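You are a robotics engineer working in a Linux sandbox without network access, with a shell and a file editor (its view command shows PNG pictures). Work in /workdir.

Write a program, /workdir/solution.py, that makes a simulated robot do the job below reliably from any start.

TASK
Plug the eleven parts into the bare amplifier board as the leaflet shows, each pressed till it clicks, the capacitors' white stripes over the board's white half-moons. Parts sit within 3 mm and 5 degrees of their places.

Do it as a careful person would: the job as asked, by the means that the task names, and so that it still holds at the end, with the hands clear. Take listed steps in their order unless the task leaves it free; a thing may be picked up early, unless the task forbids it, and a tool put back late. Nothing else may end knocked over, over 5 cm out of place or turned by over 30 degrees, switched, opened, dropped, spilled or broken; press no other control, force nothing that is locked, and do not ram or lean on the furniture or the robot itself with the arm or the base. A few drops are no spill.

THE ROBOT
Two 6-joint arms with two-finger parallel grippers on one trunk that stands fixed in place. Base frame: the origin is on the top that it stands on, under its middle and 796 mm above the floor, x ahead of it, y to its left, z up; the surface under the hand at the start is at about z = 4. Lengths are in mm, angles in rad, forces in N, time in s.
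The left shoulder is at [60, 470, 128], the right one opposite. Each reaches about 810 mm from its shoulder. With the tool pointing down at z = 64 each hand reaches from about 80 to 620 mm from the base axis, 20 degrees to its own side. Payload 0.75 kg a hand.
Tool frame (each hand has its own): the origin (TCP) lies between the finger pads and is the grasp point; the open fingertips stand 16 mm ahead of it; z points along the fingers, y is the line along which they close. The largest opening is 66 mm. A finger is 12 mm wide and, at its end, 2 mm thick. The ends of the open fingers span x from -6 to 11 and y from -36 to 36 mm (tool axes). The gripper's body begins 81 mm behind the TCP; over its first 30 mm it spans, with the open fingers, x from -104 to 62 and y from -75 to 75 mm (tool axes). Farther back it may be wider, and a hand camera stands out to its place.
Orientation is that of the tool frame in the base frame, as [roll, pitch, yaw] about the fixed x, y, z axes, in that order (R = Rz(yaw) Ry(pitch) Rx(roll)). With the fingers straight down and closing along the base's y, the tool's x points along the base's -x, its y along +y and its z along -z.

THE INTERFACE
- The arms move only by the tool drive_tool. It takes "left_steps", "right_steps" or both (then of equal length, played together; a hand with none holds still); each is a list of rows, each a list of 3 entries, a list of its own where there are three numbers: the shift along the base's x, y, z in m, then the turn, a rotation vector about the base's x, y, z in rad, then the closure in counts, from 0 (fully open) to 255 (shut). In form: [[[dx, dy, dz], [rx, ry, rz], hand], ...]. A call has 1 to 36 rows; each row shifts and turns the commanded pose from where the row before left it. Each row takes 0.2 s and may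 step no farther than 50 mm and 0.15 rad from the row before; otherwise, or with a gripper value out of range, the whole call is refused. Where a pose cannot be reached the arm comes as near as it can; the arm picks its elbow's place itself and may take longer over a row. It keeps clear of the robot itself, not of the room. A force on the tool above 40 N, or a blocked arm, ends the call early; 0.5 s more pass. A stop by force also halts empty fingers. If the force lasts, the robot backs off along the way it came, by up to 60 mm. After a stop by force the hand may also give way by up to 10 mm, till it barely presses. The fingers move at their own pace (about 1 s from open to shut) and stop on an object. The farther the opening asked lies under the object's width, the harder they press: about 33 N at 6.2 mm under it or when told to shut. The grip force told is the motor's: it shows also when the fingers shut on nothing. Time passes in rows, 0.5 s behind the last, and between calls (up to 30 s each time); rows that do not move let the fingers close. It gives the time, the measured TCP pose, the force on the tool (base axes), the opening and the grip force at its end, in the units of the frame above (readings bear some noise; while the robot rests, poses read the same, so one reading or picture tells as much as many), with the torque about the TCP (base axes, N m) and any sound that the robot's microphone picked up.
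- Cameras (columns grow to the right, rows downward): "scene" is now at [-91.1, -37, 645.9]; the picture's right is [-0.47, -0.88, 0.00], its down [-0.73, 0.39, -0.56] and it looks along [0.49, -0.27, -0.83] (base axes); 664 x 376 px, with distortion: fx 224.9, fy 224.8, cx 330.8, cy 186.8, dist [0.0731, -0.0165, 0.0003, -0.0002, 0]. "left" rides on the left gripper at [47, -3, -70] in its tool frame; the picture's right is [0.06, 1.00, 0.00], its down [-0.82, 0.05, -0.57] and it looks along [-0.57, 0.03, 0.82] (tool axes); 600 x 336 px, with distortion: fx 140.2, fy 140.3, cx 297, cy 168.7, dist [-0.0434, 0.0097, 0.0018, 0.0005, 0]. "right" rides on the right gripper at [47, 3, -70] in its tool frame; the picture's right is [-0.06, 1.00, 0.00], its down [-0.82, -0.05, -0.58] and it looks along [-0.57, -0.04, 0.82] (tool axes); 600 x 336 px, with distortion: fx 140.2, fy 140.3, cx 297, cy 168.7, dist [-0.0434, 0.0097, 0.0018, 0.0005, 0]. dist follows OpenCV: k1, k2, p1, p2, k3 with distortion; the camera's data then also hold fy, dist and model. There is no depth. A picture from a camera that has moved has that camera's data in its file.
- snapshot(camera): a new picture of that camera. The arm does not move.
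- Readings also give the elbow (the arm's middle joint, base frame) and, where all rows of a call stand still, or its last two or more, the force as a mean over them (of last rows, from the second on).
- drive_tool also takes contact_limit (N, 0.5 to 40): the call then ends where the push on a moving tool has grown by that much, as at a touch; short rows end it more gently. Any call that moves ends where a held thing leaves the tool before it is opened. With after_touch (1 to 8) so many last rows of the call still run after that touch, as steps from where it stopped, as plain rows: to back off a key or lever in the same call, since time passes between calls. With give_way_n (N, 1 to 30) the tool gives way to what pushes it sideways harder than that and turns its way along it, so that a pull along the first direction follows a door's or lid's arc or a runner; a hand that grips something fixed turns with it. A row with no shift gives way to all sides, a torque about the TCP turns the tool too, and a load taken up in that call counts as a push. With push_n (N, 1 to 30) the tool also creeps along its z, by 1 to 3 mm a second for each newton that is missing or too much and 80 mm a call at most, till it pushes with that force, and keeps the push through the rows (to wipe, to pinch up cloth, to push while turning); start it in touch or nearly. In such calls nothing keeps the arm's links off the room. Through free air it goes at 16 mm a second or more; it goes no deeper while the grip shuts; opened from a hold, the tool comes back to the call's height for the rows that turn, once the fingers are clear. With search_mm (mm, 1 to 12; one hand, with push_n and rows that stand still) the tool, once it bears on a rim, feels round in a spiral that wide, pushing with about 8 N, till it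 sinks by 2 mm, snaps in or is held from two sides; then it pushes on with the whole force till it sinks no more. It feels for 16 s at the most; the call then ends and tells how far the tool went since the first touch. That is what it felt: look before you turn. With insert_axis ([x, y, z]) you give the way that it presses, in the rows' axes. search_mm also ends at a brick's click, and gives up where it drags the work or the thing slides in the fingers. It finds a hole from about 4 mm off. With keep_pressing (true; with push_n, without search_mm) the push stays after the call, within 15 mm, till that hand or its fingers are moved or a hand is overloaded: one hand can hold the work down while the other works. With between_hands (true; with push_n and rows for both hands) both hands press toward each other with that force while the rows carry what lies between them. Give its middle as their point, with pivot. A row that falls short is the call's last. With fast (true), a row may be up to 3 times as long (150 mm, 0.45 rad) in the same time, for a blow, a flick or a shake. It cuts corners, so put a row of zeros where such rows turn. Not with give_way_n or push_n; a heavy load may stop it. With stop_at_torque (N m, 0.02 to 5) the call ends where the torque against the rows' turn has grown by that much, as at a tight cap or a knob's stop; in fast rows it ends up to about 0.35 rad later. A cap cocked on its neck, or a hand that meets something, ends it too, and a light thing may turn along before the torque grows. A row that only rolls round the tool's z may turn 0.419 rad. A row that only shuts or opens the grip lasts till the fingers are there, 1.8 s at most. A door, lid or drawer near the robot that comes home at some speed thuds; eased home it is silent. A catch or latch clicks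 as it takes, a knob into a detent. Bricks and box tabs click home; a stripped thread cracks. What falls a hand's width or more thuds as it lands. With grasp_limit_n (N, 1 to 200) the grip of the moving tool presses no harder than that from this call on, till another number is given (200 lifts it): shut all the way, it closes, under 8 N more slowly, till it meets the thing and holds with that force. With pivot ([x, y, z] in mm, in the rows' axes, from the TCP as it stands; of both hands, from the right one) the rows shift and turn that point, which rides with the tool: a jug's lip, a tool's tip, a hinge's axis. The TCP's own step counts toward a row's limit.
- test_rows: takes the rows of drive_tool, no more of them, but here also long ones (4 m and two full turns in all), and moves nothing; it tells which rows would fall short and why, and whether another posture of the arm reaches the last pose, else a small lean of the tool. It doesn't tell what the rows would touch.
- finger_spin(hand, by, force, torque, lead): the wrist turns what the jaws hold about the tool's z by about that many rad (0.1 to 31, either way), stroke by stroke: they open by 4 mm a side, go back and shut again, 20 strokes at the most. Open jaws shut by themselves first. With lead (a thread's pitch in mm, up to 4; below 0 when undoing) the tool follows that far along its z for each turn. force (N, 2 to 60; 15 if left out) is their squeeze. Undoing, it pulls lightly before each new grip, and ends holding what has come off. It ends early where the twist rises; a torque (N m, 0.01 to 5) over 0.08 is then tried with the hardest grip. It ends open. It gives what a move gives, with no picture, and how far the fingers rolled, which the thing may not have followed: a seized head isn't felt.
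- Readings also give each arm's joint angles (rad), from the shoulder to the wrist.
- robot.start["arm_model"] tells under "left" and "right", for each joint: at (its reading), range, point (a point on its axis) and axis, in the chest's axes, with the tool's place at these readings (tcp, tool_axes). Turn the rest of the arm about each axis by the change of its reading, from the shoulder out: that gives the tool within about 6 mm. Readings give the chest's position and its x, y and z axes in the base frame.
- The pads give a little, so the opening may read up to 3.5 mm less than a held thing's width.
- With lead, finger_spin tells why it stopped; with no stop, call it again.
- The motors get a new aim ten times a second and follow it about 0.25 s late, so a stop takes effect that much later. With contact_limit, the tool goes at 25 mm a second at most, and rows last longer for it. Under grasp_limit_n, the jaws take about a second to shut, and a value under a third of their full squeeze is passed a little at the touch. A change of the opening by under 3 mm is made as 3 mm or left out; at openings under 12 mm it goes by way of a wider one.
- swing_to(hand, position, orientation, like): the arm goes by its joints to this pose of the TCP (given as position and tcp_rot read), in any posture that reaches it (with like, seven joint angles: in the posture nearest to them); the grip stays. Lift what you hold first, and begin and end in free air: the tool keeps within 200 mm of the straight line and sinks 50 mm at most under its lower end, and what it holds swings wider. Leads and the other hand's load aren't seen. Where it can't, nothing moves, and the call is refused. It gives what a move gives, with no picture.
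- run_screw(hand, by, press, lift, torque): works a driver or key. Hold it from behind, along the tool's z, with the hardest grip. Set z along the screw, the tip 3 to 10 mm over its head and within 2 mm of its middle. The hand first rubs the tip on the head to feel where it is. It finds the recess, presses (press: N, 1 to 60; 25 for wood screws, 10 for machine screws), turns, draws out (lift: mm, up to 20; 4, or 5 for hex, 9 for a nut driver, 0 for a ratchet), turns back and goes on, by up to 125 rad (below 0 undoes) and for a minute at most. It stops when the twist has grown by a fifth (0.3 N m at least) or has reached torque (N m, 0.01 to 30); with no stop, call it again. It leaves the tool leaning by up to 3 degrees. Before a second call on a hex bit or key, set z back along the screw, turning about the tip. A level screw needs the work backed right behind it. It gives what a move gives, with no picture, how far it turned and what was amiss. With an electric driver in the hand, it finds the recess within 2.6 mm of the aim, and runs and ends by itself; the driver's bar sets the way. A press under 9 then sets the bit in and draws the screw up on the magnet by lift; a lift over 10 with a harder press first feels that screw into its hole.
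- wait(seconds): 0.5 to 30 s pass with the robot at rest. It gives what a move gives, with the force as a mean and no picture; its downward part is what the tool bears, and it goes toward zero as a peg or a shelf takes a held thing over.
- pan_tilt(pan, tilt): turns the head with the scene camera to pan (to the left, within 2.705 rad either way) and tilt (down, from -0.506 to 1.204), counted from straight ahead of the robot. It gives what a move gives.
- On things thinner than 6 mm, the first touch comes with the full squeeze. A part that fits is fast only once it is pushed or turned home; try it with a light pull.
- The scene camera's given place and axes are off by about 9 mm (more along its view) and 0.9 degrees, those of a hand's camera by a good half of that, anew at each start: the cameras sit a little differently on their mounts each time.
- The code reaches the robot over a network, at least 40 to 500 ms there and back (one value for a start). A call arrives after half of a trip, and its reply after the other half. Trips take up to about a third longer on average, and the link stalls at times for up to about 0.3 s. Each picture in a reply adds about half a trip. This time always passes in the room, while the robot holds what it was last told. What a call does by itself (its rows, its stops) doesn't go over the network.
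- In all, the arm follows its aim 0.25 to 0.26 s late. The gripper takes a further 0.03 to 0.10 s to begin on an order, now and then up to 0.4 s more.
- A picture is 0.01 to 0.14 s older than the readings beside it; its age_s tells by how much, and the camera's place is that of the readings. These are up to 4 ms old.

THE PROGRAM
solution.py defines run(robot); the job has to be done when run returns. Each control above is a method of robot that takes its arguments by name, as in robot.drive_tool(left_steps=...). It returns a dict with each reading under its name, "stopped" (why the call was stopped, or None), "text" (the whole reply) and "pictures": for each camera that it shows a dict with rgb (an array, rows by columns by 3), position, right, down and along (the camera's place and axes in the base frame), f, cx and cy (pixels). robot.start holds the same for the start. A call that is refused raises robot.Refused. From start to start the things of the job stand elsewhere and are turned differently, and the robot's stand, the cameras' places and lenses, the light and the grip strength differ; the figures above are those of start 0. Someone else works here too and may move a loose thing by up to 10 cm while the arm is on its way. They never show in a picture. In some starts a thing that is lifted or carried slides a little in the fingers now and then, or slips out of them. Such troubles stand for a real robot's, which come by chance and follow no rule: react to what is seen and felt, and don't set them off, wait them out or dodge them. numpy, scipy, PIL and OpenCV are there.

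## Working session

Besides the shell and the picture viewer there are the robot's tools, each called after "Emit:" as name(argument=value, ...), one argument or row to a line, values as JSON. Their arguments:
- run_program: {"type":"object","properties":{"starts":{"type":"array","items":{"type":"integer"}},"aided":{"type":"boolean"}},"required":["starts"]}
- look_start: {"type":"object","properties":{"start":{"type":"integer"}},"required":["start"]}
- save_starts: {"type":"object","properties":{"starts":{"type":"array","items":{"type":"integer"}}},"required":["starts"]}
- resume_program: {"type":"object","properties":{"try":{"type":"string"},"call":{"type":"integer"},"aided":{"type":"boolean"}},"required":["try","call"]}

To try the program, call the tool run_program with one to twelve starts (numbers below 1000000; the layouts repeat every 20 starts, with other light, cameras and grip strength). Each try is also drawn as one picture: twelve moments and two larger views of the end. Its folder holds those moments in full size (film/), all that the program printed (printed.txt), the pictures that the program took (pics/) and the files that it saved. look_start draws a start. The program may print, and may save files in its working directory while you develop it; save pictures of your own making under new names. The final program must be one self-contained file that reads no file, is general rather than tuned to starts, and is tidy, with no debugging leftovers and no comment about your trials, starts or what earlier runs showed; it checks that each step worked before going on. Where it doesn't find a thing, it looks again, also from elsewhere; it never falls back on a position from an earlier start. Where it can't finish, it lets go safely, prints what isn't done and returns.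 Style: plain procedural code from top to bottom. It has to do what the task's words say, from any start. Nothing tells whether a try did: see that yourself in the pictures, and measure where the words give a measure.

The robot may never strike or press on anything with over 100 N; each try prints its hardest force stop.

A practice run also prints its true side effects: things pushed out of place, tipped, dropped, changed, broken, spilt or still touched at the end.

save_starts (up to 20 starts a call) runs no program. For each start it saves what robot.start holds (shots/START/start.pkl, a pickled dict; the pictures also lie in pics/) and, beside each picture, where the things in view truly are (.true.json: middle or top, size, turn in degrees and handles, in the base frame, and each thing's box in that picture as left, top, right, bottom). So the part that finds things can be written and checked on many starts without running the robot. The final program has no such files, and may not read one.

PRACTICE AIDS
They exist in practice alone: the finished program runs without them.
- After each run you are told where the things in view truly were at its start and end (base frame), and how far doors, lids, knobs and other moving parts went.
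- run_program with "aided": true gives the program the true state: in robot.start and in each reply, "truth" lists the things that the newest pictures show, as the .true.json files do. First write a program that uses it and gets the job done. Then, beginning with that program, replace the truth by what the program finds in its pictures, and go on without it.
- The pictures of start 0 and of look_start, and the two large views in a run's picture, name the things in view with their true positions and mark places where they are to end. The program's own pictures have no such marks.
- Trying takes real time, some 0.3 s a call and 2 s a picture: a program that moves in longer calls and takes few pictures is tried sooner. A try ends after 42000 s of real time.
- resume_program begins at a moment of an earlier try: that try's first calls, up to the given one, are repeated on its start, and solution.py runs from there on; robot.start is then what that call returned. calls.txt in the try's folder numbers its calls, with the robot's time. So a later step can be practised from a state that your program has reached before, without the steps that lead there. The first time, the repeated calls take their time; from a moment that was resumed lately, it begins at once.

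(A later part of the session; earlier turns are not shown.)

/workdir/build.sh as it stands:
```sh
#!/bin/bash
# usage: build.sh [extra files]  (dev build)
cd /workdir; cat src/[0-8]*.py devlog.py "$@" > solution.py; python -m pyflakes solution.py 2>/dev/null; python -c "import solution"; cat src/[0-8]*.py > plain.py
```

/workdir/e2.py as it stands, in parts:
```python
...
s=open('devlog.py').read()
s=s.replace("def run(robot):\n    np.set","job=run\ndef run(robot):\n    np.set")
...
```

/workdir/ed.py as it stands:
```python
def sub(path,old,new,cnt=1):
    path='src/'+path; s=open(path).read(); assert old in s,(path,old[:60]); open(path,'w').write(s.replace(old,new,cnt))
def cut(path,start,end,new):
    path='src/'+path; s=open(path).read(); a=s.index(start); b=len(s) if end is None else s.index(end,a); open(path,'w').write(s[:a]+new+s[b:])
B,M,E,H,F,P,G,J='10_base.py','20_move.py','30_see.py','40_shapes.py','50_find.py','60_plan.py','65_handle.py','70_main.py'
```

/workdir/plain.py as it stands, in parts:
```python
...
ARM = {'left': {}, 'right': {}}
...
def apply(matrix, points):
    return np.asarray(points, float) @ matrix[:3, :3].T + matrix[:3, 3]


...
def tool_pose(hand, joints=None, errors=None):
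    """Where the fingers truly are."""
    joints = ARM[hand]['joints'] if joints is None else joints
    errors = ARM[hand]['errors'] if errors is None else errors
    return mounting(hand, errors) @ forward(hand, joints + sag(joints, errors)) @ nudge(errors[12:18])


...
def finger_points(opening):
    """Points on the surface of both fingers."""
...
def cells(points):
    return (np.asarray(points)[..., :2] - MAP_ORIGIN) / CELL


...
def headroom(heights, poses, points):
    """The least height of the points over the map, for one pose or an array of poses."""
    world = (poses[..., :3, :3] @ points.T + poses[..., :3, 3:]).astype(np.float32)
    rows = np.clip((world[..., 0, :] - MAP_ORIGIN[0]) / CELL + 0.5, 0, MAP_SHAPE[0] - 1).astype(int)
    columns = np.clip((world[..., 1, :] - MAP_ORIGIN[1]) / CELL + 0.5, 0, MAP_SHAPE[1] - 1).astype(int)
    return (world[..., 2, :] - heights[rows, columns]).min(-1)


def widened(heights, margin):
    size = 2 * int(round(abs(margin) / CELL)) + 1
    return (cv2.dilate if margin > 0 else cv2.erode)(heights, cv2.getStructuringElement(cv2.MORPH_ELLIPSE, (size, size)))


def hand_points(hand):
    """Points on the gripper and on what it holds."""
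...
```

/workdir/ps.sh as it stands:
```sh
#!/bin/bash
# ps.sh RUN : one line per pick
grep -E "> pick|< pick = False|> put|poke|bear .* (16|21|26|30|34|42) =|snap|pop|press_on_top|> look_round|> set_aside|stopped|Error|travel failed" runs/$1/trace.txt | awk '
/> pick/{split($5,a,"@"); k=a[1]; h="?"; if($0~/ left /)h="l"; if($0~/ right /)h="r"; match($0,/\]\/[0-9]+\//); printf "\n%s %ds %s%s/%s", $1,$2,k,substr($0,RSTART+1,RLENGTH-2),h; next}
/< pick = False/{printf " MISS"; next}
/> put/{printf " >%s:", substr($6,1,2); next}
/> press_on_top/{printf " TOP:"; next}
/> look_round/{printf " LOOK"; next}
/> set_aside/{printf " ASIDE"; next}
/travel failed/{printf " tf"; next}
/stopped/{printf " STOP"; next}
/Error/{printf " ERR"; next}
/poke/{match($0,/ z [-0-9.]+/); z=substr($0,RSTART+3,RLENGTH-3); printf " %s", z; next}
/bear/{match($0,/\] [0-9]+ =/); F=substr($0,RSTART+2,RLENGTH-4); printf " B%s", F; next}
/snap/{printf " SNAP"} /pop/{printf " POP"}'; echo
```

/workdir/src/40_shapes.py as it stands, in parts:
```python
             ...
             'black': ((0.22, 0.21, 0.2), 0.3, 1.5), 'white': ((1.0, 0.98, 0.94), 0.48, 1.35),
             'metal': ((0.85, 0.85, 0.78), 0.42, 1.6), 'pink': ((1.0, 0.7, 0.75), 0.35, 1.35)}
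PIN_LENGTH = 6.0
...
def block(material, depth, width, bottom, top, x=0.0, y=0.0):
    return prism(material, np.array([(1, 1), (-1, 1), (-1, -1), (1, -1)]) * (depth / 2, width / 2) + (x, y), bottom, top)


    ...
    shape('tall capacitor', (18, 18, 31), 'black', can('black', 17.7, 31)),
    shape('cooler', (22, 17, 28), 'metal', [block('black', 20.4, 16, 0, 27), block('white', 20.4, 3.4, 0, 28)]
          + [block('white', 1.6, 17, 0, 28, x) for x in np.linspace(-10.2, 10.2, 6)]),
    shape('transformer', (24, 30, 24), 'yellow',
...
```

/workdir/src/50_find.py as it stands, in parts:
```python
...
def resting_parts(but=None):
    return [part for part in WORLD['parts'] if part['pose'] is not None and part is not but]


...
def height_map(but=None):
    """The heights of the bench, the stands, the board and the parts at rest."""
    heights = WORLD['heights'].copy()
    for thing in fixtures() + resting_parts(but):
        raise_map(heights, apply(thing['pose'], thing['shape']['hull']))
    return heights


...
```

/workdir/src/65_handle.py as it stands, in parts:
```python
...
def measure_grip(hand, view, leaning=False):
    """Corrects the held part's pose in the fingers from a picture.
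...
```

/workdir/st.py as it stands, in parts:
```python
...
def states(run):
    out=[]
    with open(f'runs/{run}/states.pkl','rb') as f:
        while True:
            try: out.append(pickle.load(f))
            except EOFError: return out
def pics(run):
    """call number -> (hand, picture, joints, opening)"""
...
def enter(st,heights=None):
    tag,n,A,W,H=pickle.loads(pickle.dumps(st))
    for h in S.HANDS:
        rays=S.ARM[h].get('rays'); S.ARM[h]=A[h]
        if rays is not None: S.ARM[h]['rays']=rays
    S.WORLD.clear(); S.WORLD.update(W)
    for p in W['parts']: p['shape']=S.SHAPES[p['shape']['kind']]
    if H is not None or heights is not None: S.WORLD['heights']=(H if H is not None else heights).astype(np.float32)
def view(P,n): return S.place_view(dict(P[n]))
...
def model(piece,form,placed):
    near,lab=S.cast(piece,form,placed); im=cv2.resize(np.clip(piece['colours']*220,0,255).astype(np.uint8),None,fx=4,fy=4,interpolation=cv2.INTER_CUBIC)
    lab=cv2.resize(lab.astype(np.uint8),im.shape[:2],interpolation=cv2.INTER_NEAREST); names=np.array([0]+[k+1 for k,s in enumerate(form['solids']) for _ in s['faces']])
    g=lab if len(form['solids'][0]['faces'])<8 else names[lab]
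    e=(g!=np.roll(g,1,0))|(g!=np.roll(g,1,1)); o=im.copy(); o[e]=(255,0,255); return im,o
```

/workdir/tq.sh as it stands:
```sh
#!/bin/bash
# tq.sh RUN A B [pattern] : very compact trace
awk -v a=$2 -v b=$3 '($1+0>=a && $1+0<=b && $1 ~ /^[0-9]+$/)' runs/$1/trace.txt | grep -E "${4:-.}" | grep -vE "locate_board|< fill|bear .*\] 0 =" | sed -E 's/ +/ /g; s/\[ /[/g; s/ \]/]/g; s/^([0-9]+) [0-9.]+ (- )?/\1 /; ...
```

```bash
cd /workdir && ls runs | tail -14; ./ps.sh 014_start103 | tail -12; ./tq.sh 014_start103 470 560 | head -90; cat q7.py
```

```text
013_start92
013_start97
014_start100
014_start103
014_start104
014_start105
014_start109
014_start110
014_start111
014_start114
014_start115
014_start116
014_start118
014_start119
172 352s film/178/r >ta:
202 444s film/89/r >sl: 6.3 0.0
226 497s film/0/r >bo: 5.6 5.0 B16 SNAP B21
254 547s choke/0/r >bo: 5.7 1.4 B16 B21 B26 B26 TOP: B16 SNAP B21
302 652s blue/88/r >gr:
331 734s blue/90/r >sl: 4.4 4.9 7.0 6.8 7.0 7.1 6.7 9.4 6.5 >sl: 3.4 3.5 1.8
385 833s blue/0/r MISS
399 874s blue/0/r >bo: 5.5 5.6 6.2 5.6 5.9 6.8 5.8 5.8 >bo: 5.6 5.4 B16 B16 B21 B26 TOP: B16 SNAP B21
467 1008s coole/0/r MISS
476 1030s coole/0/r >bo: 5.8 5.6 5.9 5.6 5.6 5.7 5.5 5.8 >bo: 5.5 6.4 6.3 6.3 6.1 6.2 6.0 6.1 >bo: 5.9 6.2 6.1 6.0 6.0 6.0 6.0 6.0 >bo: 5.8 6.1 6.2 6.2 6.2 6.2 6.3 6.2 ASIDE LOOK LOOK LOOK
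698 1571s trans/0/r >bo: 5.4 1.2 B16 SNAP B21
725 1648s tall/0/r >bo: 5.0 4.7 B16 B21 B26 SNAP B30
471 refit False [0 0 0] [0 0 0]TR d[-4.2 -1.4 0.4] yaw -1 (-94) tilt 0/0 g0.50 m0.71
472 < pick = False 
476 inspect coole@T[371.8 -453.6 15.9]/0/-3 = None coole@T[371.8 -453.6 15.9]/0/-3 merit 1.71
476 plan coole@T[371.8 -453.6 15.9]/0/-3 7 = plan(1.29 right w22) 
476 > pick coole@T[371.8 -453.6 15.9]/0/-3 right T[0 3.4 22]/180/-90 22.00
477 open 38.00 op 38.1
479 refit True [0.4 -0.3 0] [0 0 0.6]TR d[-0.2 0.5 0.4] yaw -1 (-94) tilt 0/0 g0.92 m0.45
481 refit True [0.2 0 0] [0 0 -0.3]TR d[-0.4 0.4 0.4] yaw -1 (-94) tilt 0/0 g1.01 m0.46
482 miss [-1.5 0 -0.7]
483 open 0 op 20.8
484 < pick 
485 grip [0.3 0 0] [0 0 0] op 20.8 g1.16 m0.76 TR d[-0.4 0.7 0.7] yaw -0 (-94) tilt 0/0
485 > put right boardT[396.2 -272.4 25.3]/0/0
488 grip [-0.4 0 0] [0 0 0] op 20.8 g1.01 m0.24 TR d[0.3 -0.4 0.1] yaw -0 (-90) tilt 0/0
488 tb 12 [-0.1 0.2 0.2] [0 0 -0.1]
491 B 10 [0 0 0] F13 yaw -89.9 Mz 0.00
491 poke [2.71 -0.05 0] z 5.8 F13
492 grip [4.7 0.1 0] [0 0 0] op 20.8 g0.51 m0.78 TR d[0.2 4.7 0] yaw -0 (-90) tilt 0/0
492 tb 3 [-0.1 0 0] [0 0 0.1]
494 B 10 [0 0 -0.1] F16 yaw -89.8 Mz 0.06
494 poke [-0.19 -0.56 0] z 5.6 F16
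496 B 10 [0 0 0] F17 yaw -89.7 Mz 0.08
496 poke [-0.68 0.25 0] z 5.9 F17
498 B 10 [0 0 -0.1] F16 yaw -89.7 Mz 0.05
498 poke [0.08 0.4 0] z 5.6 F16
500 B 10 [0 -0.1 -0.1] F17 yaw -90.2 Mz 0.10
500 poke [0.08 -0.06 -0.01] z 5.6 F17
502 B 10 [-0.1 -0.1 -0.1] F16 yaw -89.5 Mz -0.01
502 poke [0.87 0.2 0.01] z 5.7 F16
504 B 10 [0 -0.1 -0.1] F17 yaw -89.9 Mz 0.06
504 poke [-0.23 1.79 0] z 5.5 F17
506 B 10 [0 0 0] F17 yaw -89.5 Mz 0.07
506 poke [0.04 -0.67 0.01] z 5.8 F17
508 grip [-4.7 -0.1 0] [0 0 0] op 20.8 g0.85 m0.28 TR d[0.4 0.3 0.3] yaw -0 (-90) tilt 0/0
508 < put = False 
508 > put right boardT[396.1 -272.1 25.5]/0/0
511 grip [-0.1 0 0] [0 0 0] op 20.8 g1.08 m0.38 TR d[0.6 0.5 0.3] yaw -0 (-90) tilt 0/0
511 tb 12 [0.1 -0.1 0.2] [0 0 -0.1]
514 B 10 [0 -0.1 -0.1] F14 yaw -89.9 Mz 0.00
514 poke [2.59 0.7 0] z 5.5 F14
515 grip [-3.9 0 0] [0 0 0] op 20.8 g0.54 m0.76 TR d[0.2 -3.7 0] yaw -0 (-90) tilt 0/0
515 tb 3 [0 0.1 -0.3] [0 0 0]
517 B 10 [0 -0.1 0] F15 yaw -90.0 Mz 0.02
517 poke [0.15 -0.06 0] z 6.4 F15
519 B 10 [0 -0.1 -0.1] F14 yaw -90.1 Mz 0.03
519 poke [-0.02 -0.19 0] z 6.3 F14
521 B 10 [0 0 -0.1] F14 yaw -89.9 Mz -0.01
521 poke [-0.13 0.3 0] z 6.3 F14
523 B 10 [0 0 -0.1] F14 yaw -90.1 Mz 0.01
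523 poke [-1.07 0.34 0] z 6.1 F14
525 B 10 [0 -0.1 0] F18 yaw -89.9 Mz 0.07
525 poke [1.8 0.5 0] z 6.2 F18
527 B 10 [-0.1 0.1 -0.1] F17 yaw -90.1 Mz 0.05
527 poke [-0.89 -0.69 -0.01] z 6.0 F17
529 B 10 [0 0 -0.1] F17 yaw -89.6 Mz 0.07
529 poke [-0.38 1.65 0.01] z 6.1 F17
531 grip [4 0 0] [0 0 0] op 20.8 g0.92 m0.25 TR d[-0.3 0 0.2] yaw -0 (-90) tilt 1/1
531 < put = False 
531 > put right boardT[396.1 -272.2 25.3]/0/0
534 grip [-0.2 0 0] [0 0 0] op 20.8 g1.16 m0.31 TR d[0.4 -0.1 0.2] yaw -0 (-90) tilt 0/0
534 tb 12 [0.3 0.1 0.3] [0 0 0]
537 B 10 [0 -0.1 0] F14 yaw -90.0 Mz 0.00
537 poke [3.92 -0.62 0] z 5.9 F14
538 grip [4.3 0.1 0] [0 0 0] op 20.8 g0.45 m0.82 TR d[0.9 3.9 0] yaw -0 (-90) tilt 0/0
538 tb 3 [0 0 -0.3] [0 0 0]
540 B 10 [0 0 -0.1] F14 yaw -90.3 Mz 0.00
540 poke [-0.98 1.1 -0.01] z 6.2 F14
542 B 10 [0 0 0] F17 yaw -89.9 Mz 0.03
542 poke [0.18 -0.34 0] z 6.1 F17
544 B 10 [0 0 0] F18 yaw -89.9 Mz 0.10
544 poke [-0.5 0.29 0] z 6.0 F18
546 B 10 [0 0 -0.1] F18 yaw -89.7 Mz 0.06
546 poke [-0.05 1.14 0] z 6.0 F18
548 B 10 [0 0 -0.1] F16 yaw -89.6 Mz 0.04
548 poke [0.21 -0.12 0] z 6.0 F16
550 B 10 [0 0 0] F14 yaw -89.9 Mz 0.00
550 poke [-0.7 -0.93 0] z 6.0 F14
552 B 10 [0 -0.1 -0.1] F15 yaw -89.8 Mz 0.06
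552 poke [1.61 -0.16 0] z 6.0 F15
554 grip [-4.1 -0.1 0] [0 0 0] op 20.8 g1.23 m0.28 TR d[1.1 0.1 0.3] yaw 0 (-90) tilt 0/0
554 < put = False 
554 > put right boardT[396.4 -272.1 25.4]/0/0
557 grip [0.1 0 0] [0 0 0] op 20.8 g1.02 m0.38 TR d[0.6 0.4 -0.4] yaw -0 (-90) tilt 0/0
557 tb 12 [-0.4 -0.3 0.2] [0 0 0]
560 B 10 [0 0 -0.1] F14 yaw -89.9 Mz -0.01
560 poke [3.54 -0.4 0] z 5.8 F14
from st import *
import time
Gp=pickle.load(open('grips.pkl','rb')); last=None; E={}
for k,(s,st,p,dd,tr) in enumerate(Gp):
    if s!=last: newrun()
    last=s; enter(st); h=p['hand']; part=S.ARM[h]['held']
    if k%2 and part['shape']['kind']!='cooler': continue
    v=S.place_view(dict(p)); T0=part['in hand'].copy(); S.measure_grip(h,v); d=(part['in hand']-T0)[:3,3]
    if np.linalg.norm(d-dd)>.8: print(s,st[1],part['shape']['kind'],'old',dd,'new',d,'TR',tr)
```

```bash
cd /workdir && ./build.sh && cat > q8.py <<'EOF'
from st import *
import sys
run=sys.argv[1]; calls=list(map(int,sys.argv[2:]))
ST=states(run); P=pics(run); ims=[]
for n in calls:
    st=[s for s in ST if s[0]=='measure_grip' and s[1]==n][0]; enter(st); v=view(P,n); h=v['hand']; part=S.ARM[h]['held']
    log=[]; old=S.match
    def m(pieces,form,prior,spreads,blurs,start=None,slack=.6):
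        r=old(pieces,form,prior,spreads,blurs,start,slack); log.append((pieces,prior,start,r)); return r
    S.match=m; S.measure_grip(h,v); S.match=old
    row=[]
    for pieces,prior,start,(pl,vd) in log:
        print(n,'start',(start-prior)[:3,3].round(1),'->',(pl-prior)[:3,3].round(1),'g %.2f m %.2f n %d'%(vd[0]/vd[2],vd[1]/vd[2],vd[2]))
        a,b=model(pieces[0],part['shape'],pl); row.append(b)
    a,b=model(pieces[0],part['shape'],prior)
    ims+= [a,b]+row[:2]
ims=[cv2.resize(i,(400,400)) for i in ims]
cv2.imwrite('k5.png',np.vstack([np.hstack(ims[k:k+4]) for k in range(0,len(ims),4)])[...,::-1])
EOF
python q8.py 014_start103 488 492 515
```

```text
488 start [0. 0. 0.] -> [ 0.4  0.  -0. ] g 1.01 m 0.24 n 1257
488 start [2. 0. 0.] -> [1.2 0.  0. ] g 1.03 m 0.30 n 1256
488 start [4. 0. 0.] -> [3.1 0.  0. ] g 1.06 m 0.41 n 1256
492 start [0. 0. 0.] -> [0.6 0.  0. ] g 0.57 m 0.81 n 1260
492 start [-4.  0.  0.] -> [-4.7  0.1 -0. ] g 0.67 m 0.62 n 1304
492 start [4. 0. 0.] -> [ 4. -0.  0.] g 0.51 m 0.78 n 1265
515 start [0. 0. 0.] -> [ 0.5  0.  -0. ] g 0.58 m 0.78 n 1270
515 start [4. 0. 0.] -> [ 3.9 -0.   0. ] g 0.55 m 0.73 n 1276
515 start [2. 0. 0.] -> [2.3 0.  0. ] g 0.54 m 0.76 n 1271
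```

View /workdir/k5.png

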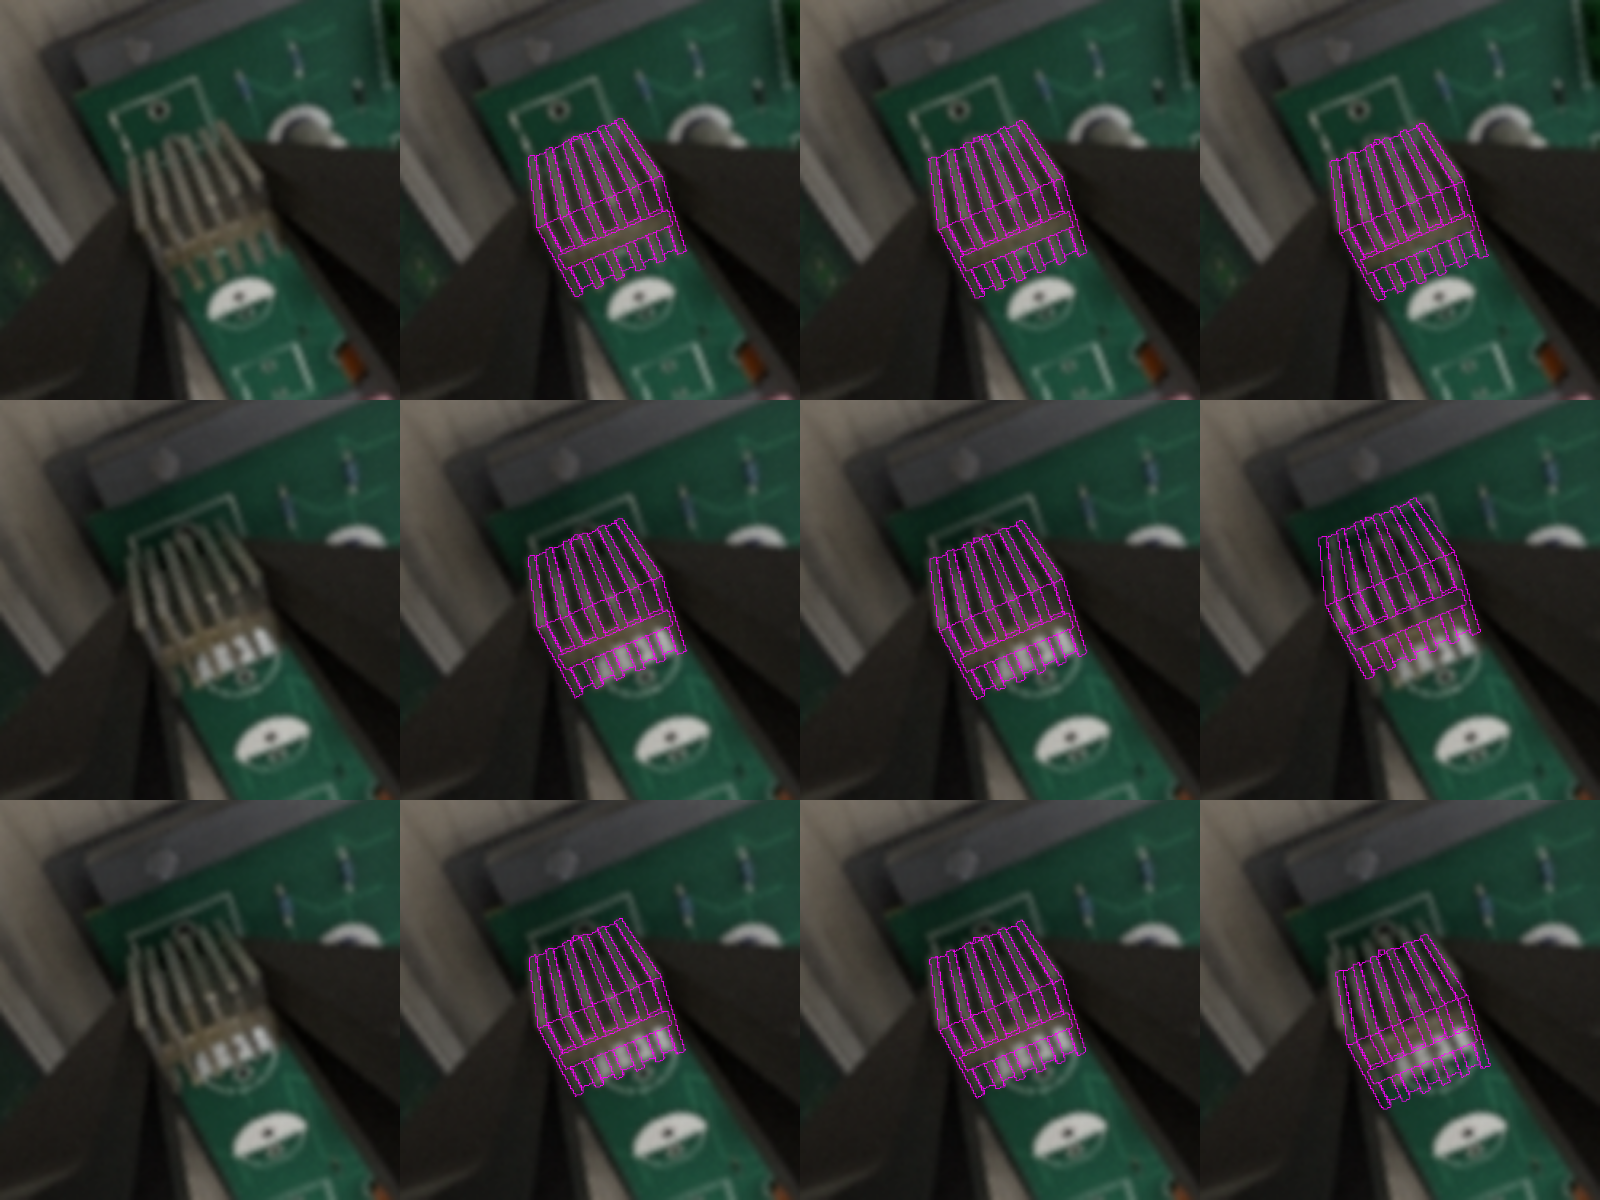

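```bash
cd /workdir && cat > p6.py <<'EOF'
from ed import *
sub(H,"""             'metal': ((0.85, 0.85, 0.78), 0.42, 1.6), 'pink': ((1.0, 0.7, 0.75), 0.35, 1.35)}""",
"""             'metal': ((0.85, 0.85, 0.78), 0.42, 1.6), 'pink': ((1.0, 0.7, 0.75), 0.35, 1.35),
             'gap': ((0.22, 0.21, 0.2), 0.3, 4.0)}""")
sub(H,"""[block('black', 20.4, 16, 0, 27), block('white', 20.4, 3.4, 0, 28)]
          + [""","""[block('gap', 20.4, 7, 0, 27, 0, y) for y in (-4.5, 4.5)]
          + [block('white', 20.4, 3.4, 0, 28)] + [""")
EOF
python p6.py && ./build.sh && python q8.py 014_start103 488 492 515 538 && python q7.py && cat q6.py r2.py mk_cases.py
```

```text
488 start [0. 0. 0.] -> [ 0.5  0.  -0. ] g 1.03 m 0.22 n 1257
488 start [2. 0. 0.] -> [2.2 0.  0. ] g 1.08 m 0.32 n 1256
488 start [4. 0. 0.] -> [ 3.3 -0.   0. ] g 1.09 m 0.38 n 1258
492 start [0. 0. 0.] -> [0.4 0.1 0. ] g 0.90 m 0.49 n 1261
492 start [-4.  0.  0.] -> [-4.3  0.1 -0. ] g 0.79 m 0.52 n 1297
492 start [2. 0. 0.] -> [0.6 0.1 0. ] g 0.87 m 0.51 n 1260
515 start [0. 0. 0.] -> [-0.   0.1 -0. ] g 0.92 m 0.45 n 1269
515 start [-4.  0.  0.] -> [-4.1  0.1 -0. ] g 0.63 m 0.53 n 1300
515 start [-2.  0.  0.] -> [-0.3  0.1 -0. ] g 0.92 m 0.44 n 1270
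538 start [0. 0. 0.] -> [0.3 0.  0. ] g 0.81 m 0.59 n 1269
538 start [-4.  0.  0.] -> [-4.  0. -0.] g 0.68 m 0.53 n 1297
538 start [2. 0. 0.] -> [0.8 0.  0. ] g 0.76 m 0.62 n 1268
103 492 cooler old [ 4.7  0.1 -0. ] new [-0.41  0.02  0.  ] TR [ 0.2  4.7  0.  -0. ]
103 515 cooler old [-3.9 -0.   0. ] new [0.03 0.03 0.  ] TR [ 0.2 -3.7 -0.  -0. ]
103 538 cooler old [4.3 0.1 0. ] new [-0.29  0.03 -0.  ] TR [ 0.9  3.9  0.  -0. ]
103 561 cooler old [ 4.6  0.1 -0. ] new [-0.44  0.03  0.  ] TR [ 0.4  4.9  0.  -0. ]
111 691 tall capacitor old [ 1.6 -0.1 -0.2] new [ 0.58 -0.06  0.  ] TR [-0.4  4.7  8.7 -8. ]
116 360 blue capacitor old [ 2.5  0.1 -1.4] new [-0.04  0.06  0.04] TR [ 0.8 -1.3  4.8  0. ]
from st import *
import time
R=pickle.load(open('refits.pkl','rb')); out=[]; last=None; t=time.time(); n=0; D=[]
_m=S.best_match
def m(*a,**k):
    global F; F=(a[0],)+_m(*a,**k); return F[1:]
S.best_match=m
for k,(s,st,p,i,ok,tr) in enumerate(R):
    if ok and k%3: continue
    if s!=last: newrun()
    last=s; enter(st); part=S.WORLD['parts'][i]; v=S.place_view(dict(p)); T0=part['pose'].copy(); F=None; r=S.refit(part,[v]); n+=1
    if F is None: print('hidden',s,st[1],ok); continue
    ps,T,ver=F; d=np.linalg.norm(T[:3,3]-T0[:3,3])
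    if not r or d>3.5 or (not ok and d>2):
        im,o=model(ps[0],part['shape'],T); o=cv2.resize(o,(170,170)); cv2.putText(o,'%s:%d %d%d g%.1f m%.1f'%(s,st[1],ok,r,*(ver[:2]/ver[2])),(1,12),0,.42,(255,0,0),1); out.append(o)
cv2.imwrite('k4.png',sheet(out[:24],8)[...,::-1]); print(len(out),n,(time.time()-t)/n)
from st import *
import sys,time
for a in sys.argv[1:]:
    run,k=a.split(':'); ST=[s for s in states(run) if s[0]=='take_stock']; P=pics(run); st=ST[int(k)]; newrun(); enter(st)
    ns=[n for n in P if st[1]-60<n<=st[1]]
    views=[view(P,n) for n in ns[-15:]]
    part=[p for p in S.WORLD['parts'] if p['pose'] is None][0]; form=part['shape']; others=S.fixtures()+S.resting_parts(); Bi=S.inverse(S.WORLD['board'])
    spots=S.coloured_spots(views,form); print(a,len(spots))
    for i,sp in enumerate(spots):
        if not S.lies_on(S.fixtures()[0],sp): continue
        t=time.time(); rough=S.guesses(views,form,sp,others); 
        fits=S.recognise(views,form,[p for p,_ in rough],others); T=Bi@fits[0][0]; v=fits[0][1]
        print(i,S.apply(Bi,sp).round(0),'%.2f'%rough[0][1],S.apply(T,form['middle']).round(0),T[:3,2],'merit %.2f'%S.merit(form,*fits[0]),v[:2]/v[2],v[2],'%.1fs'%(time.time()-t))
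from st import *
import glob,re,sys
R,Gp=[],[]
for d in sorted(glob.glob('runs/%s_*'%sys.argv[1])):
    run=d[5:]; ST=states(run); P=pics(run); L={}
    for l in open(d+'/trace.txt'):
        m=re.match(r'\s*(\d+)\s+[\d.]+\s+- (refit|measure_grip) (.*)',l)
        if m: L.setdefault((m[2],int(m[1])),[]).append(m[3])
    for st in ST:
        k=(st[0],st[1])
        if k in L and len(L[k])==1 and st[1] in P:
            l=L[k][0]; t=re.search(r'TR d\[(.*?)\] yaw (\S+)',l); tr=np.array(t[1].split()+[t[2]],float) if t else None
            if st[0]=='refit' and '[view]' in l:
                pos=np.array(re.search(r'@T\[(.*?)\]',l)[1].split(),float)
                i=int(np.argmin([np.linalg.norm(p['pose'][:3,3]-pos) if p['pose'] is not None else 1e9 for p in st[3]['parts']]))
                R.append((run[-3:],st,P[st[1]],i,'= True' in l,tr))
            if st[0]=='measure_grip':
                dd=np.array(re.search(r'None \[(.*?)\]',l)[1].split(),float); Gp.append((run[-3:],st,P[st[1]],dd,tr))
pickle.dump(R,open('refits.pkl','wb')); pickle.dump(Gp,open('grips.pkl','wb')); print(len(R),len(Gp))
```

```bash
cd /workdir && ./tq.sh 014_start103 300 400 | grep -v "B 10 \[0 0 0\]" | head -100
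```

```text
302 inspect blue @T[241 -2.8 5.8]/88/172 = None blue @T[241 -2.8 5.8]/88/172 merit 0.79
302 plan blue @T[241 -2.8 5.8]/88/172 6 = plan(4.34 right w13) 
302 > pick blue @T[241 -2.8 5.8]/88/172 right T[0.6 -13.7 6.6]/90/92 13.00
304 open 29.00 op 29.0
306 refit True [0.1 1.1 0.1] [0.3 -0.3 0.1]TR d[1 0.3 0.9] yaw -0 (82) tilt 90/89 g1.75 m0.13
308 refit True [-0.1 0.5 0] [-0.1 -0.1 0.2]TR d[1 -0.2 0.9] yaw -1 (82) tilt 90/89 g1.43 m0.13
309 miss [-1.5 -0.4 -0.2]
310 miss [0 -0.9 0.3]
311 open 0 op 11.5
312 < pick 
313 grip [0.1 0 0] [0.5 0 0] op 11.5 g1.50 m1.07 TR d[0.7 -0.1 0.7] yaw -87 (-5) tilt 90/89
313 > put right grooveT[321.2 -455.2 22.4]/90/0
316 grip [0 0 0] [-2.5 0 -0.1] op 11.5 g1.88 m1.02 TR d[-0.9 0.6 0.7] yaw 76 (165) tilt 91/90
316 track_stand  [0.5 0 0] [0 0 0]
318 miss [0.3 0.5 -1.3]
320 open 23.70 op 23.5
321 < put 
331 inspect blue @T[322.9 -453.3 21.6]/90/0 = None blue @T[322.9 -453.3 21.6]/90/0 merit 0.92
331 plan blue @T[322.9 -453.3 21.6]/90/0 6 = plan(3.44 right w13) 
331 > pick blue @T[322.9 -453.3 21.6]/90/0 right T[1.1 -12.5 20.1]/135/95 13.00
332 open 29.00 op 28.5
334 refit True [-0.3 -0.9 -0.2] [0.6 0.5 -1]TR d[-1.8 0.8 0.5] yaw -86 (3) tilt 90/90 g1.28 m0.42
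336 refit True [-0.2 -0.6 0] [-0.5 0.7 -0.2]TR d[-1.6 1.4 0.6] yaw -86 (3) tilt 90/90 g1.72 m0.34
337 miss [-0.7 0.6 0.5]
338 open 0 op 11.5
339 < pick 
340 grip [-1.7 -0.1 1.7] [1 0 -1.1] op 11.4 g2.37 m0.45 TR d[-1 3.4 1.3] yaw -89 (0) tilt 90/90
340 > put right slotT[323 -361.1 15.9]/0/179
343 grip [0.1 0.1 -0.1] [1 0 -1] op 11.4 g1.57 m0.26 TR d[-0.9 1.3 4.3] yaw 17 (108) tilt 1/0
343 track_stand  [-4.2 0.1 0] [0 0 -1.4]
346 B 10 [0.2 0.3 -1.3] F11 yaw -90.5 Mz 0.05
346 poke [-5.22 0.67 0] z 4.4 F11
347 B 10 [0.1 0 -1] F11 yaw -90.2 Mz 0.07
348 B 10 [0.2 0.2 -0.3] F15 yaw -90.1 Mz 0.10
350 B 10 [0 -1.5 -1.1] F11 yaw -90.3 Mz 0.06
350 poke [5.46 0.59 0] z 4.9 F11
351 grip [-0.2 -0.1 -0.2] [0.6 0 -0.6] op 11.4 g1.27 m0.55 TR d[-0.5 0.6 2.1] yaw 16 (105) tilt 1/1
351 track_stand  [-0.2 0 0] [0 0 0]
353 B 10 [-0.3 0 -0.6] F12 yaw -90.7 Mz 0.09
353 poke [-0.46 1.18 0.01] z 7.0 F12
355 B 10 [0.2 -0.1 -1.1] F12 yaw -91.1 Mz 0.11
355 poke [1 -1.83 -0.01] z 6.8 F12
357 B 10 [0.3 0.3 -0.9] F12 yaw -90.8 Mz 0.07
357 poke [-2.7 -3.09 0] z 7.0 F12
359 B 10 [0.7 0 -0.7] F12 yaw -90.9 Mz 0.07
359 poke [2.5 0.46 0] z 7.1 F12
361 B 10 [0.7 0.1 -1] F14 yaw -90.9 Mz 0.18
361 poke [-0.73 0.29 0] z 6.7 F14
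363 B 10 [-0.9 0.3 -0.7] F12 yaw -93.9 Mz 0.22
363 poke [-4.09 -1.19 -0.04] z 9.4 F12
365 B 10 [-0.2 0.2 -1.3] F12 yaw -91.2 Mz 0.10
365 poke [0.81 0.55 -0.01] z 6.5 F12
367 grip [0 0 0] [1.1 0 -1.2] op 11.4 g0.88 m0.59 TR d[-0.5 1 3.1] yaw 15 (104) tilt 1/1
367 < put = False 
367 > put right slotT[315.6 -461.8 15.9]/0/177
370 grip [0.1 0 0] [0 0 0] op 11.4 g1.10 m0.73 TR d[-1 0.6 2.8] yaw 15 (103) tilt 0/0
370 track_stand  [0.5 0 0] [0 0 0]
373 B 10 [-0.9 -0.3 -1.8] F5 yaw -93.2 Mz 0.00
373 poke [-4.73 0.16 0] z 3.4 F5
374 B 10 [-0.1 0 -0.1] F12 yaw -93.1 Mz -0.03
376 B 10 [-1 -0.1 -1.7] F4 yaw -93.3 Mz 0.01
376 poke [5.9 -0.4 0] z 3.5 F4
377 B 10 [0 -0.1 0] F8 yaw -93.2 Mz -0.04
378 grip [-0.6 0 -0.6] [1.1 0 -1.1] op 11.5 g1.83 m0.38 TR d[-1.4 0.2 0.1] yaw 13 (102) tilt 0/0
378 track_stand  [-1 0 0] [0 0 -0.9]
380 B 10 [-2 -0.4 -3.1] F2 yaw -95.6 Mz 0.03
380 poke [0.57 1.8 0] z 1.8 F2
381 B 7 [-0.7 -0.1 -0.2] F1 yaw -95.5 Mz 0.00
383 open 23.70 op 23.5
385 refit True [0 -0.5 -1.5] [0 0 8.3]TR d[-1.6 0.7 0.1] yaw 4 (99) tilt 0/1 g1.92 m0.37
385 < put 
385 plan blue @T[310.5 -464 15.9]/0/-174 6 = plan(1.03 right w13) 
385 > pick blue @T[310.5 -464 15.9]/0/-174 right T[0 3.4 22]/180/-90 13.00
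386 open 29.00 op 28.5
389 refit False [0 0 0] [0 0 0]TR d[-1.6 0.7 0.1] yaw 4 (99) tilt 0/1 g1.07 m0.38
390 < pick = False 
399 inspect blue @T[311.1 -463.7 15.8]/0/-174 = None blue @T[311.1 -463.7 15.8]/0/-174 merit 0.88
399 plan blue @T[311.1 -463.7 15.8]/0/-174 6 = plan(1.07 right w13) 
399 > pick blue @T[311.1 -463.7 15.8]/0/-174 right T[0 -3.4 22]/180/89 13.00
400 open 29.00 op 28.5
```

```bash
cd /workdir && for s in 100 105 109 116 118 119 111; do echo == $s; ./ps.sh 014_start$s | grep -E "blue|tall"; done
```

```text
== 100
356 734s blue/91/l MISS
364 761s blue/90/r MISS
377 801s blue/91/l >gr:
401 862s blue/90/r >sl: 1.6 2.1 0.8
430 917s blue/0/r MISS
444 955s blue/0/r >bo: 6.0 4.3 SNAP B16
527 1121s tall/0/r >bo: 5.5 5.8 4.4 B16 B21 SNAP B26
559 1183s tall/0/r MISS
570 1211s tall/0/r >bo: 4.5 4.7 B16 SNAP B21
== 105
256 542s blue/89/r >gr:
284 623s blue/90/r >sl: 3.1 3.0 0.0
311 677s blue/0/r MISS
321 702s blue/0/r >bo: 5.9 5.6 5.2 SNAP
404 883s tall/0/r MISS
414 918s tall/0/r >bo: 5.9 4.2 B16 SNAP B16
440 979s tall/90/l >sl: 3.5 3.4 0.1
470 1052s tall/0/r >bo: 3.8 5.4 SNAP B16
== 109
400 801s blue/90/l >gr:
423 854s blue/91/r >sl: 2.0 2.3 2.5
454 915s blue/0/r MISS LOOK
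503 1025s blue/0/r >bo: 5.8 3.9 B16 TOP: SNAP B16
591 1206s tall/0/r >bo: 5.1 4.1 SNAP B16
616 1254s tall/0/r >bo: 4.7 3.3 SNAP
== 116
287 627s blue/94/l >gr:
310 686s blue/92/r >sl: 1.2 1.5 >sl: 0.7 3.1 >bo: -1.8 -1.8 >sl: 0.9 0.9 2.2
378 821s blue/0/r >bo: 5.3 5.6 5.8 5.4 6.2 5.5 3.3 SNAP
467 1017s tall/0/r >bo: 5.5 3.9 B16 B16 SNAP B21
493 1070s tall/0/r >bo: 4.8 4.4 B16 B21 B21 B26 STOP B30 TOP: SNAP B16
== 118
258 533s blue/89/l >gr:
283 597s blue/91/l >gr:
308 661s blue/91/l >sl: 1.3 1.6 0.1
336 722s blue/1/r >bo: 4.5 5.3 SNAP B16
446 1015s tall/0/r >bo: 5.5 4.5 SNAP B16
470 1073s tall/93/r >gr: LOOK
545 1313s tall/90/r >sl: 4.1 0.6
570 1378s tall/0/r >bo: 5.3 4.8 B16 SNAP B21
== 119
269 556s blue/90/r >gr:
297 639s blue/88/r >sl: 4.3 1.9
322 688s blue/0/r MISS
338 740s blue/0/r >bo: 5.7 5.1 TOP: SNAP B16
436 949s tall/0/r MISS
447 975s tall/0/r MISS
458 1007s tall/0/r >bo: 5.9 3.4 SNAP B16
482 1059s tall/0/r >bo: 4.1 5.0 B16 B21 B26 TOP: SNAP B16
== 111
308 621s blue/91/l >gr:
339 711s blue/89/l >gr:
364 775s blue/89/l >gr:
389 838s blue/89/l >gr:
412 891s blue/90/l >gr:
434 940s blue/92/l >gr:
459 997s blue/90/l >gr:
482 1050s blue/90/l >gr:
508 1113s blue/90/r >sl: 1.1 1.2 0.1
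535 1169s blue/0/r MISS
550 1216s blue/0/r >bo: 5.8 4.4 B16 SNAP B21
632 1390s tall/0/r >bo: 5.6 4.2 B16 B21 B26 B26 B30 B30 >bo: -1.6 -1.7 >bo: -2.0 -2.0 >bo: -0.4 -0.6 ASIDE LOOK
750 1664s tall/92/l
```

```bash
cd /workdir && cat > q9.py <<'EOF'
from st import *
import sys
run=sys.argv[1]; n=int(sys.argv[2])
ST=states(run); P=pics(run)
H=[s for s in ST if s[4] is not None and s[1]<=n][-1][4]
st=[s for s in ST if s[0]=='measure_grip' and s[1]==n][0]; enter(st,H); v=view(P,n); h=v['hand']
T=S.tool_pose(h); print(T.round(2)); hm=S.height_map()
for nm,pts in (('fing',S.finger_points(S.ARM[h]['opening'])),('body',S.BODY_POINTS)):
  for mg in (0,3,6,12):
    hh=S.widened(hm,mg); r=np.array([S.headroom(hh,T,p[None]) for p in pts]); k=r.argmin(); print(nm,mg,r[k].round(1),pts[k],S.apply(T,pts[k]).round(0))
for p in S.resting_parts(): print(p['shape']['kind'],p['pose'][:3,3].round(0))
im=cv2.resize(v['rgb'],None,fx=2,fy=2,interpolation=cv2.INTER_CUBIC)
m=cv2.applyColorMap(np.clip(hm*4,0,255).astype(np.uint8),cv2.COLORMAP_VIRIDIS)[...,::-1].copy()
m=cv2.resize(m,None,fx=3,fy=3,interpolation=cv2.INTER_NEAREST)
for p in S.apply(T,S.hand_points(h)):
    c=(S.cells(p)*3).astype(int); cv2.circle(m,(int(c[1]),int(c[0])),2,(255,0,0) if p[2]<70 else (255,255,255),-1)
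c=(S.cells(T[:3,3])*3).astype(int); m=m[max(c[0]-336,0):c[0]+336,max(c[1]-300,0):c[1]+300][::-1,::-1]
m=cv2.resize(m,(600,672)); cv2.imwrite('k5.png',np.hstack([im,m])[...,::-1])
EOF
python q9.py 014_start103 351
```

```text
[[  -0.     -1.     -0.02  314.89]
 [  -0.72    0.02   -0.7  -349.41]
 [   0.7     0.01   -0.72   43.57]
 [   0.      0.      0.      1.  ]]
fing 0 15.1 [-1.4 -7.8 16. ] [ 322. -360.   31.]
fing 3 15.1 [-1.4 -7.8 16. ] [ 322. -360.   31.]
fing 6 15.1 [-1.4 -7.8 16. ] [ 322. -360.   31.]
fing 12 15.1 [-1.4 -7.8 16. ] [ 322. -360.   31.]
body 0 12.3 [ -87.   -9. -100.] [ 326. -217.   54.]
body 3 12.3 [ -87.   -9. -100.] [ 326. -217.   54.]
body 6 12.3 [ -87.   -9. -100.] [ 326. -217.   54.]
body 12 -3.2 [-106.  -27. -100.] [ 344. -204.   41.]
terminal [ 323. -270.   25.]
terminal [ 323. -226.   25.]
relay [ 323. -144.   25.]
relay [ 323. -184.   25.]
transformer [389.  43.  16.]
film capacitor [ 359. -196.   25.]
choke [ 359. -148.   25.]
tall capacitor [ 381. -352.   16.]
tall capacitor [389. -56.  16.]
cooler [ 376. -452.   16.]
```

View /workdir/k5.png

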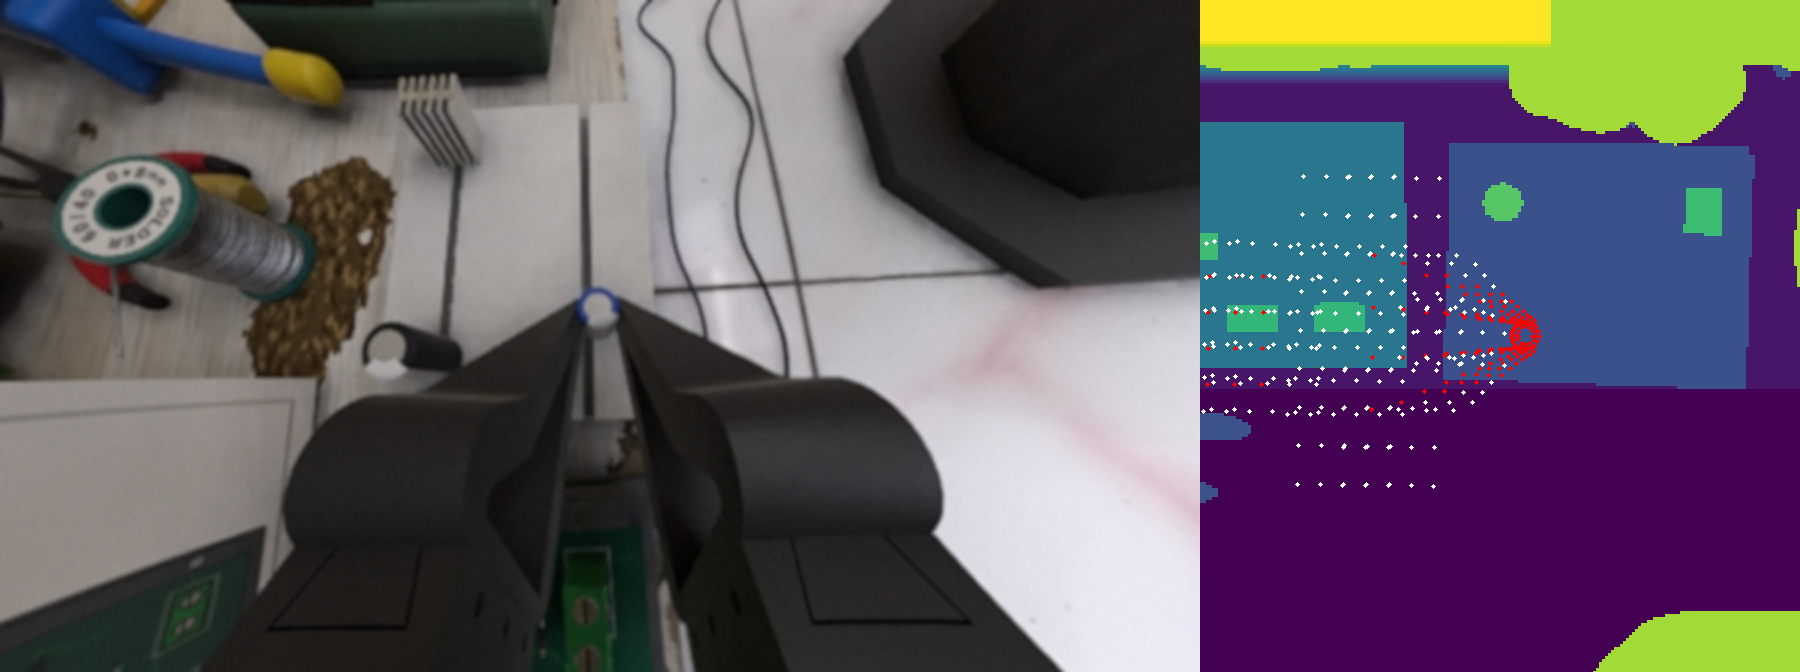

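```bash
cd /workdir && ls runs/014_start103 runs/014_start103/film; python - <<'EOF'
import cv2,glob,numpy as np
f=sorted(glob.glob('runs/014_start103/film/*.png'))
ims=[cv2.imread(x) for x in f]; print(ims[0].shape)
ims=[cv2.resize(i,None,fx=0.6,fy=0.6) for i in ims[:12]]
cv2.imwrite('k5.png',np.vstack([np.hstack(ims[k:k+4]) for k in range(0,12,4)]))
EOF
```

```text
runs/014_start103:
calls.txt
film
film.png
log.pkl
pics
printed.txt
solution.py
states.pkl
trace.txt

runs/014_start103/film:
00_0s.png
01_44s.png
02_84s.png
03_179s.png
04_281s.png
05_391s.png
06_613s.png
07_804s.png
08_1000s.png
09_1235s.png
10_1446s.png
11_1701s.png
(400, 640, 3)
```

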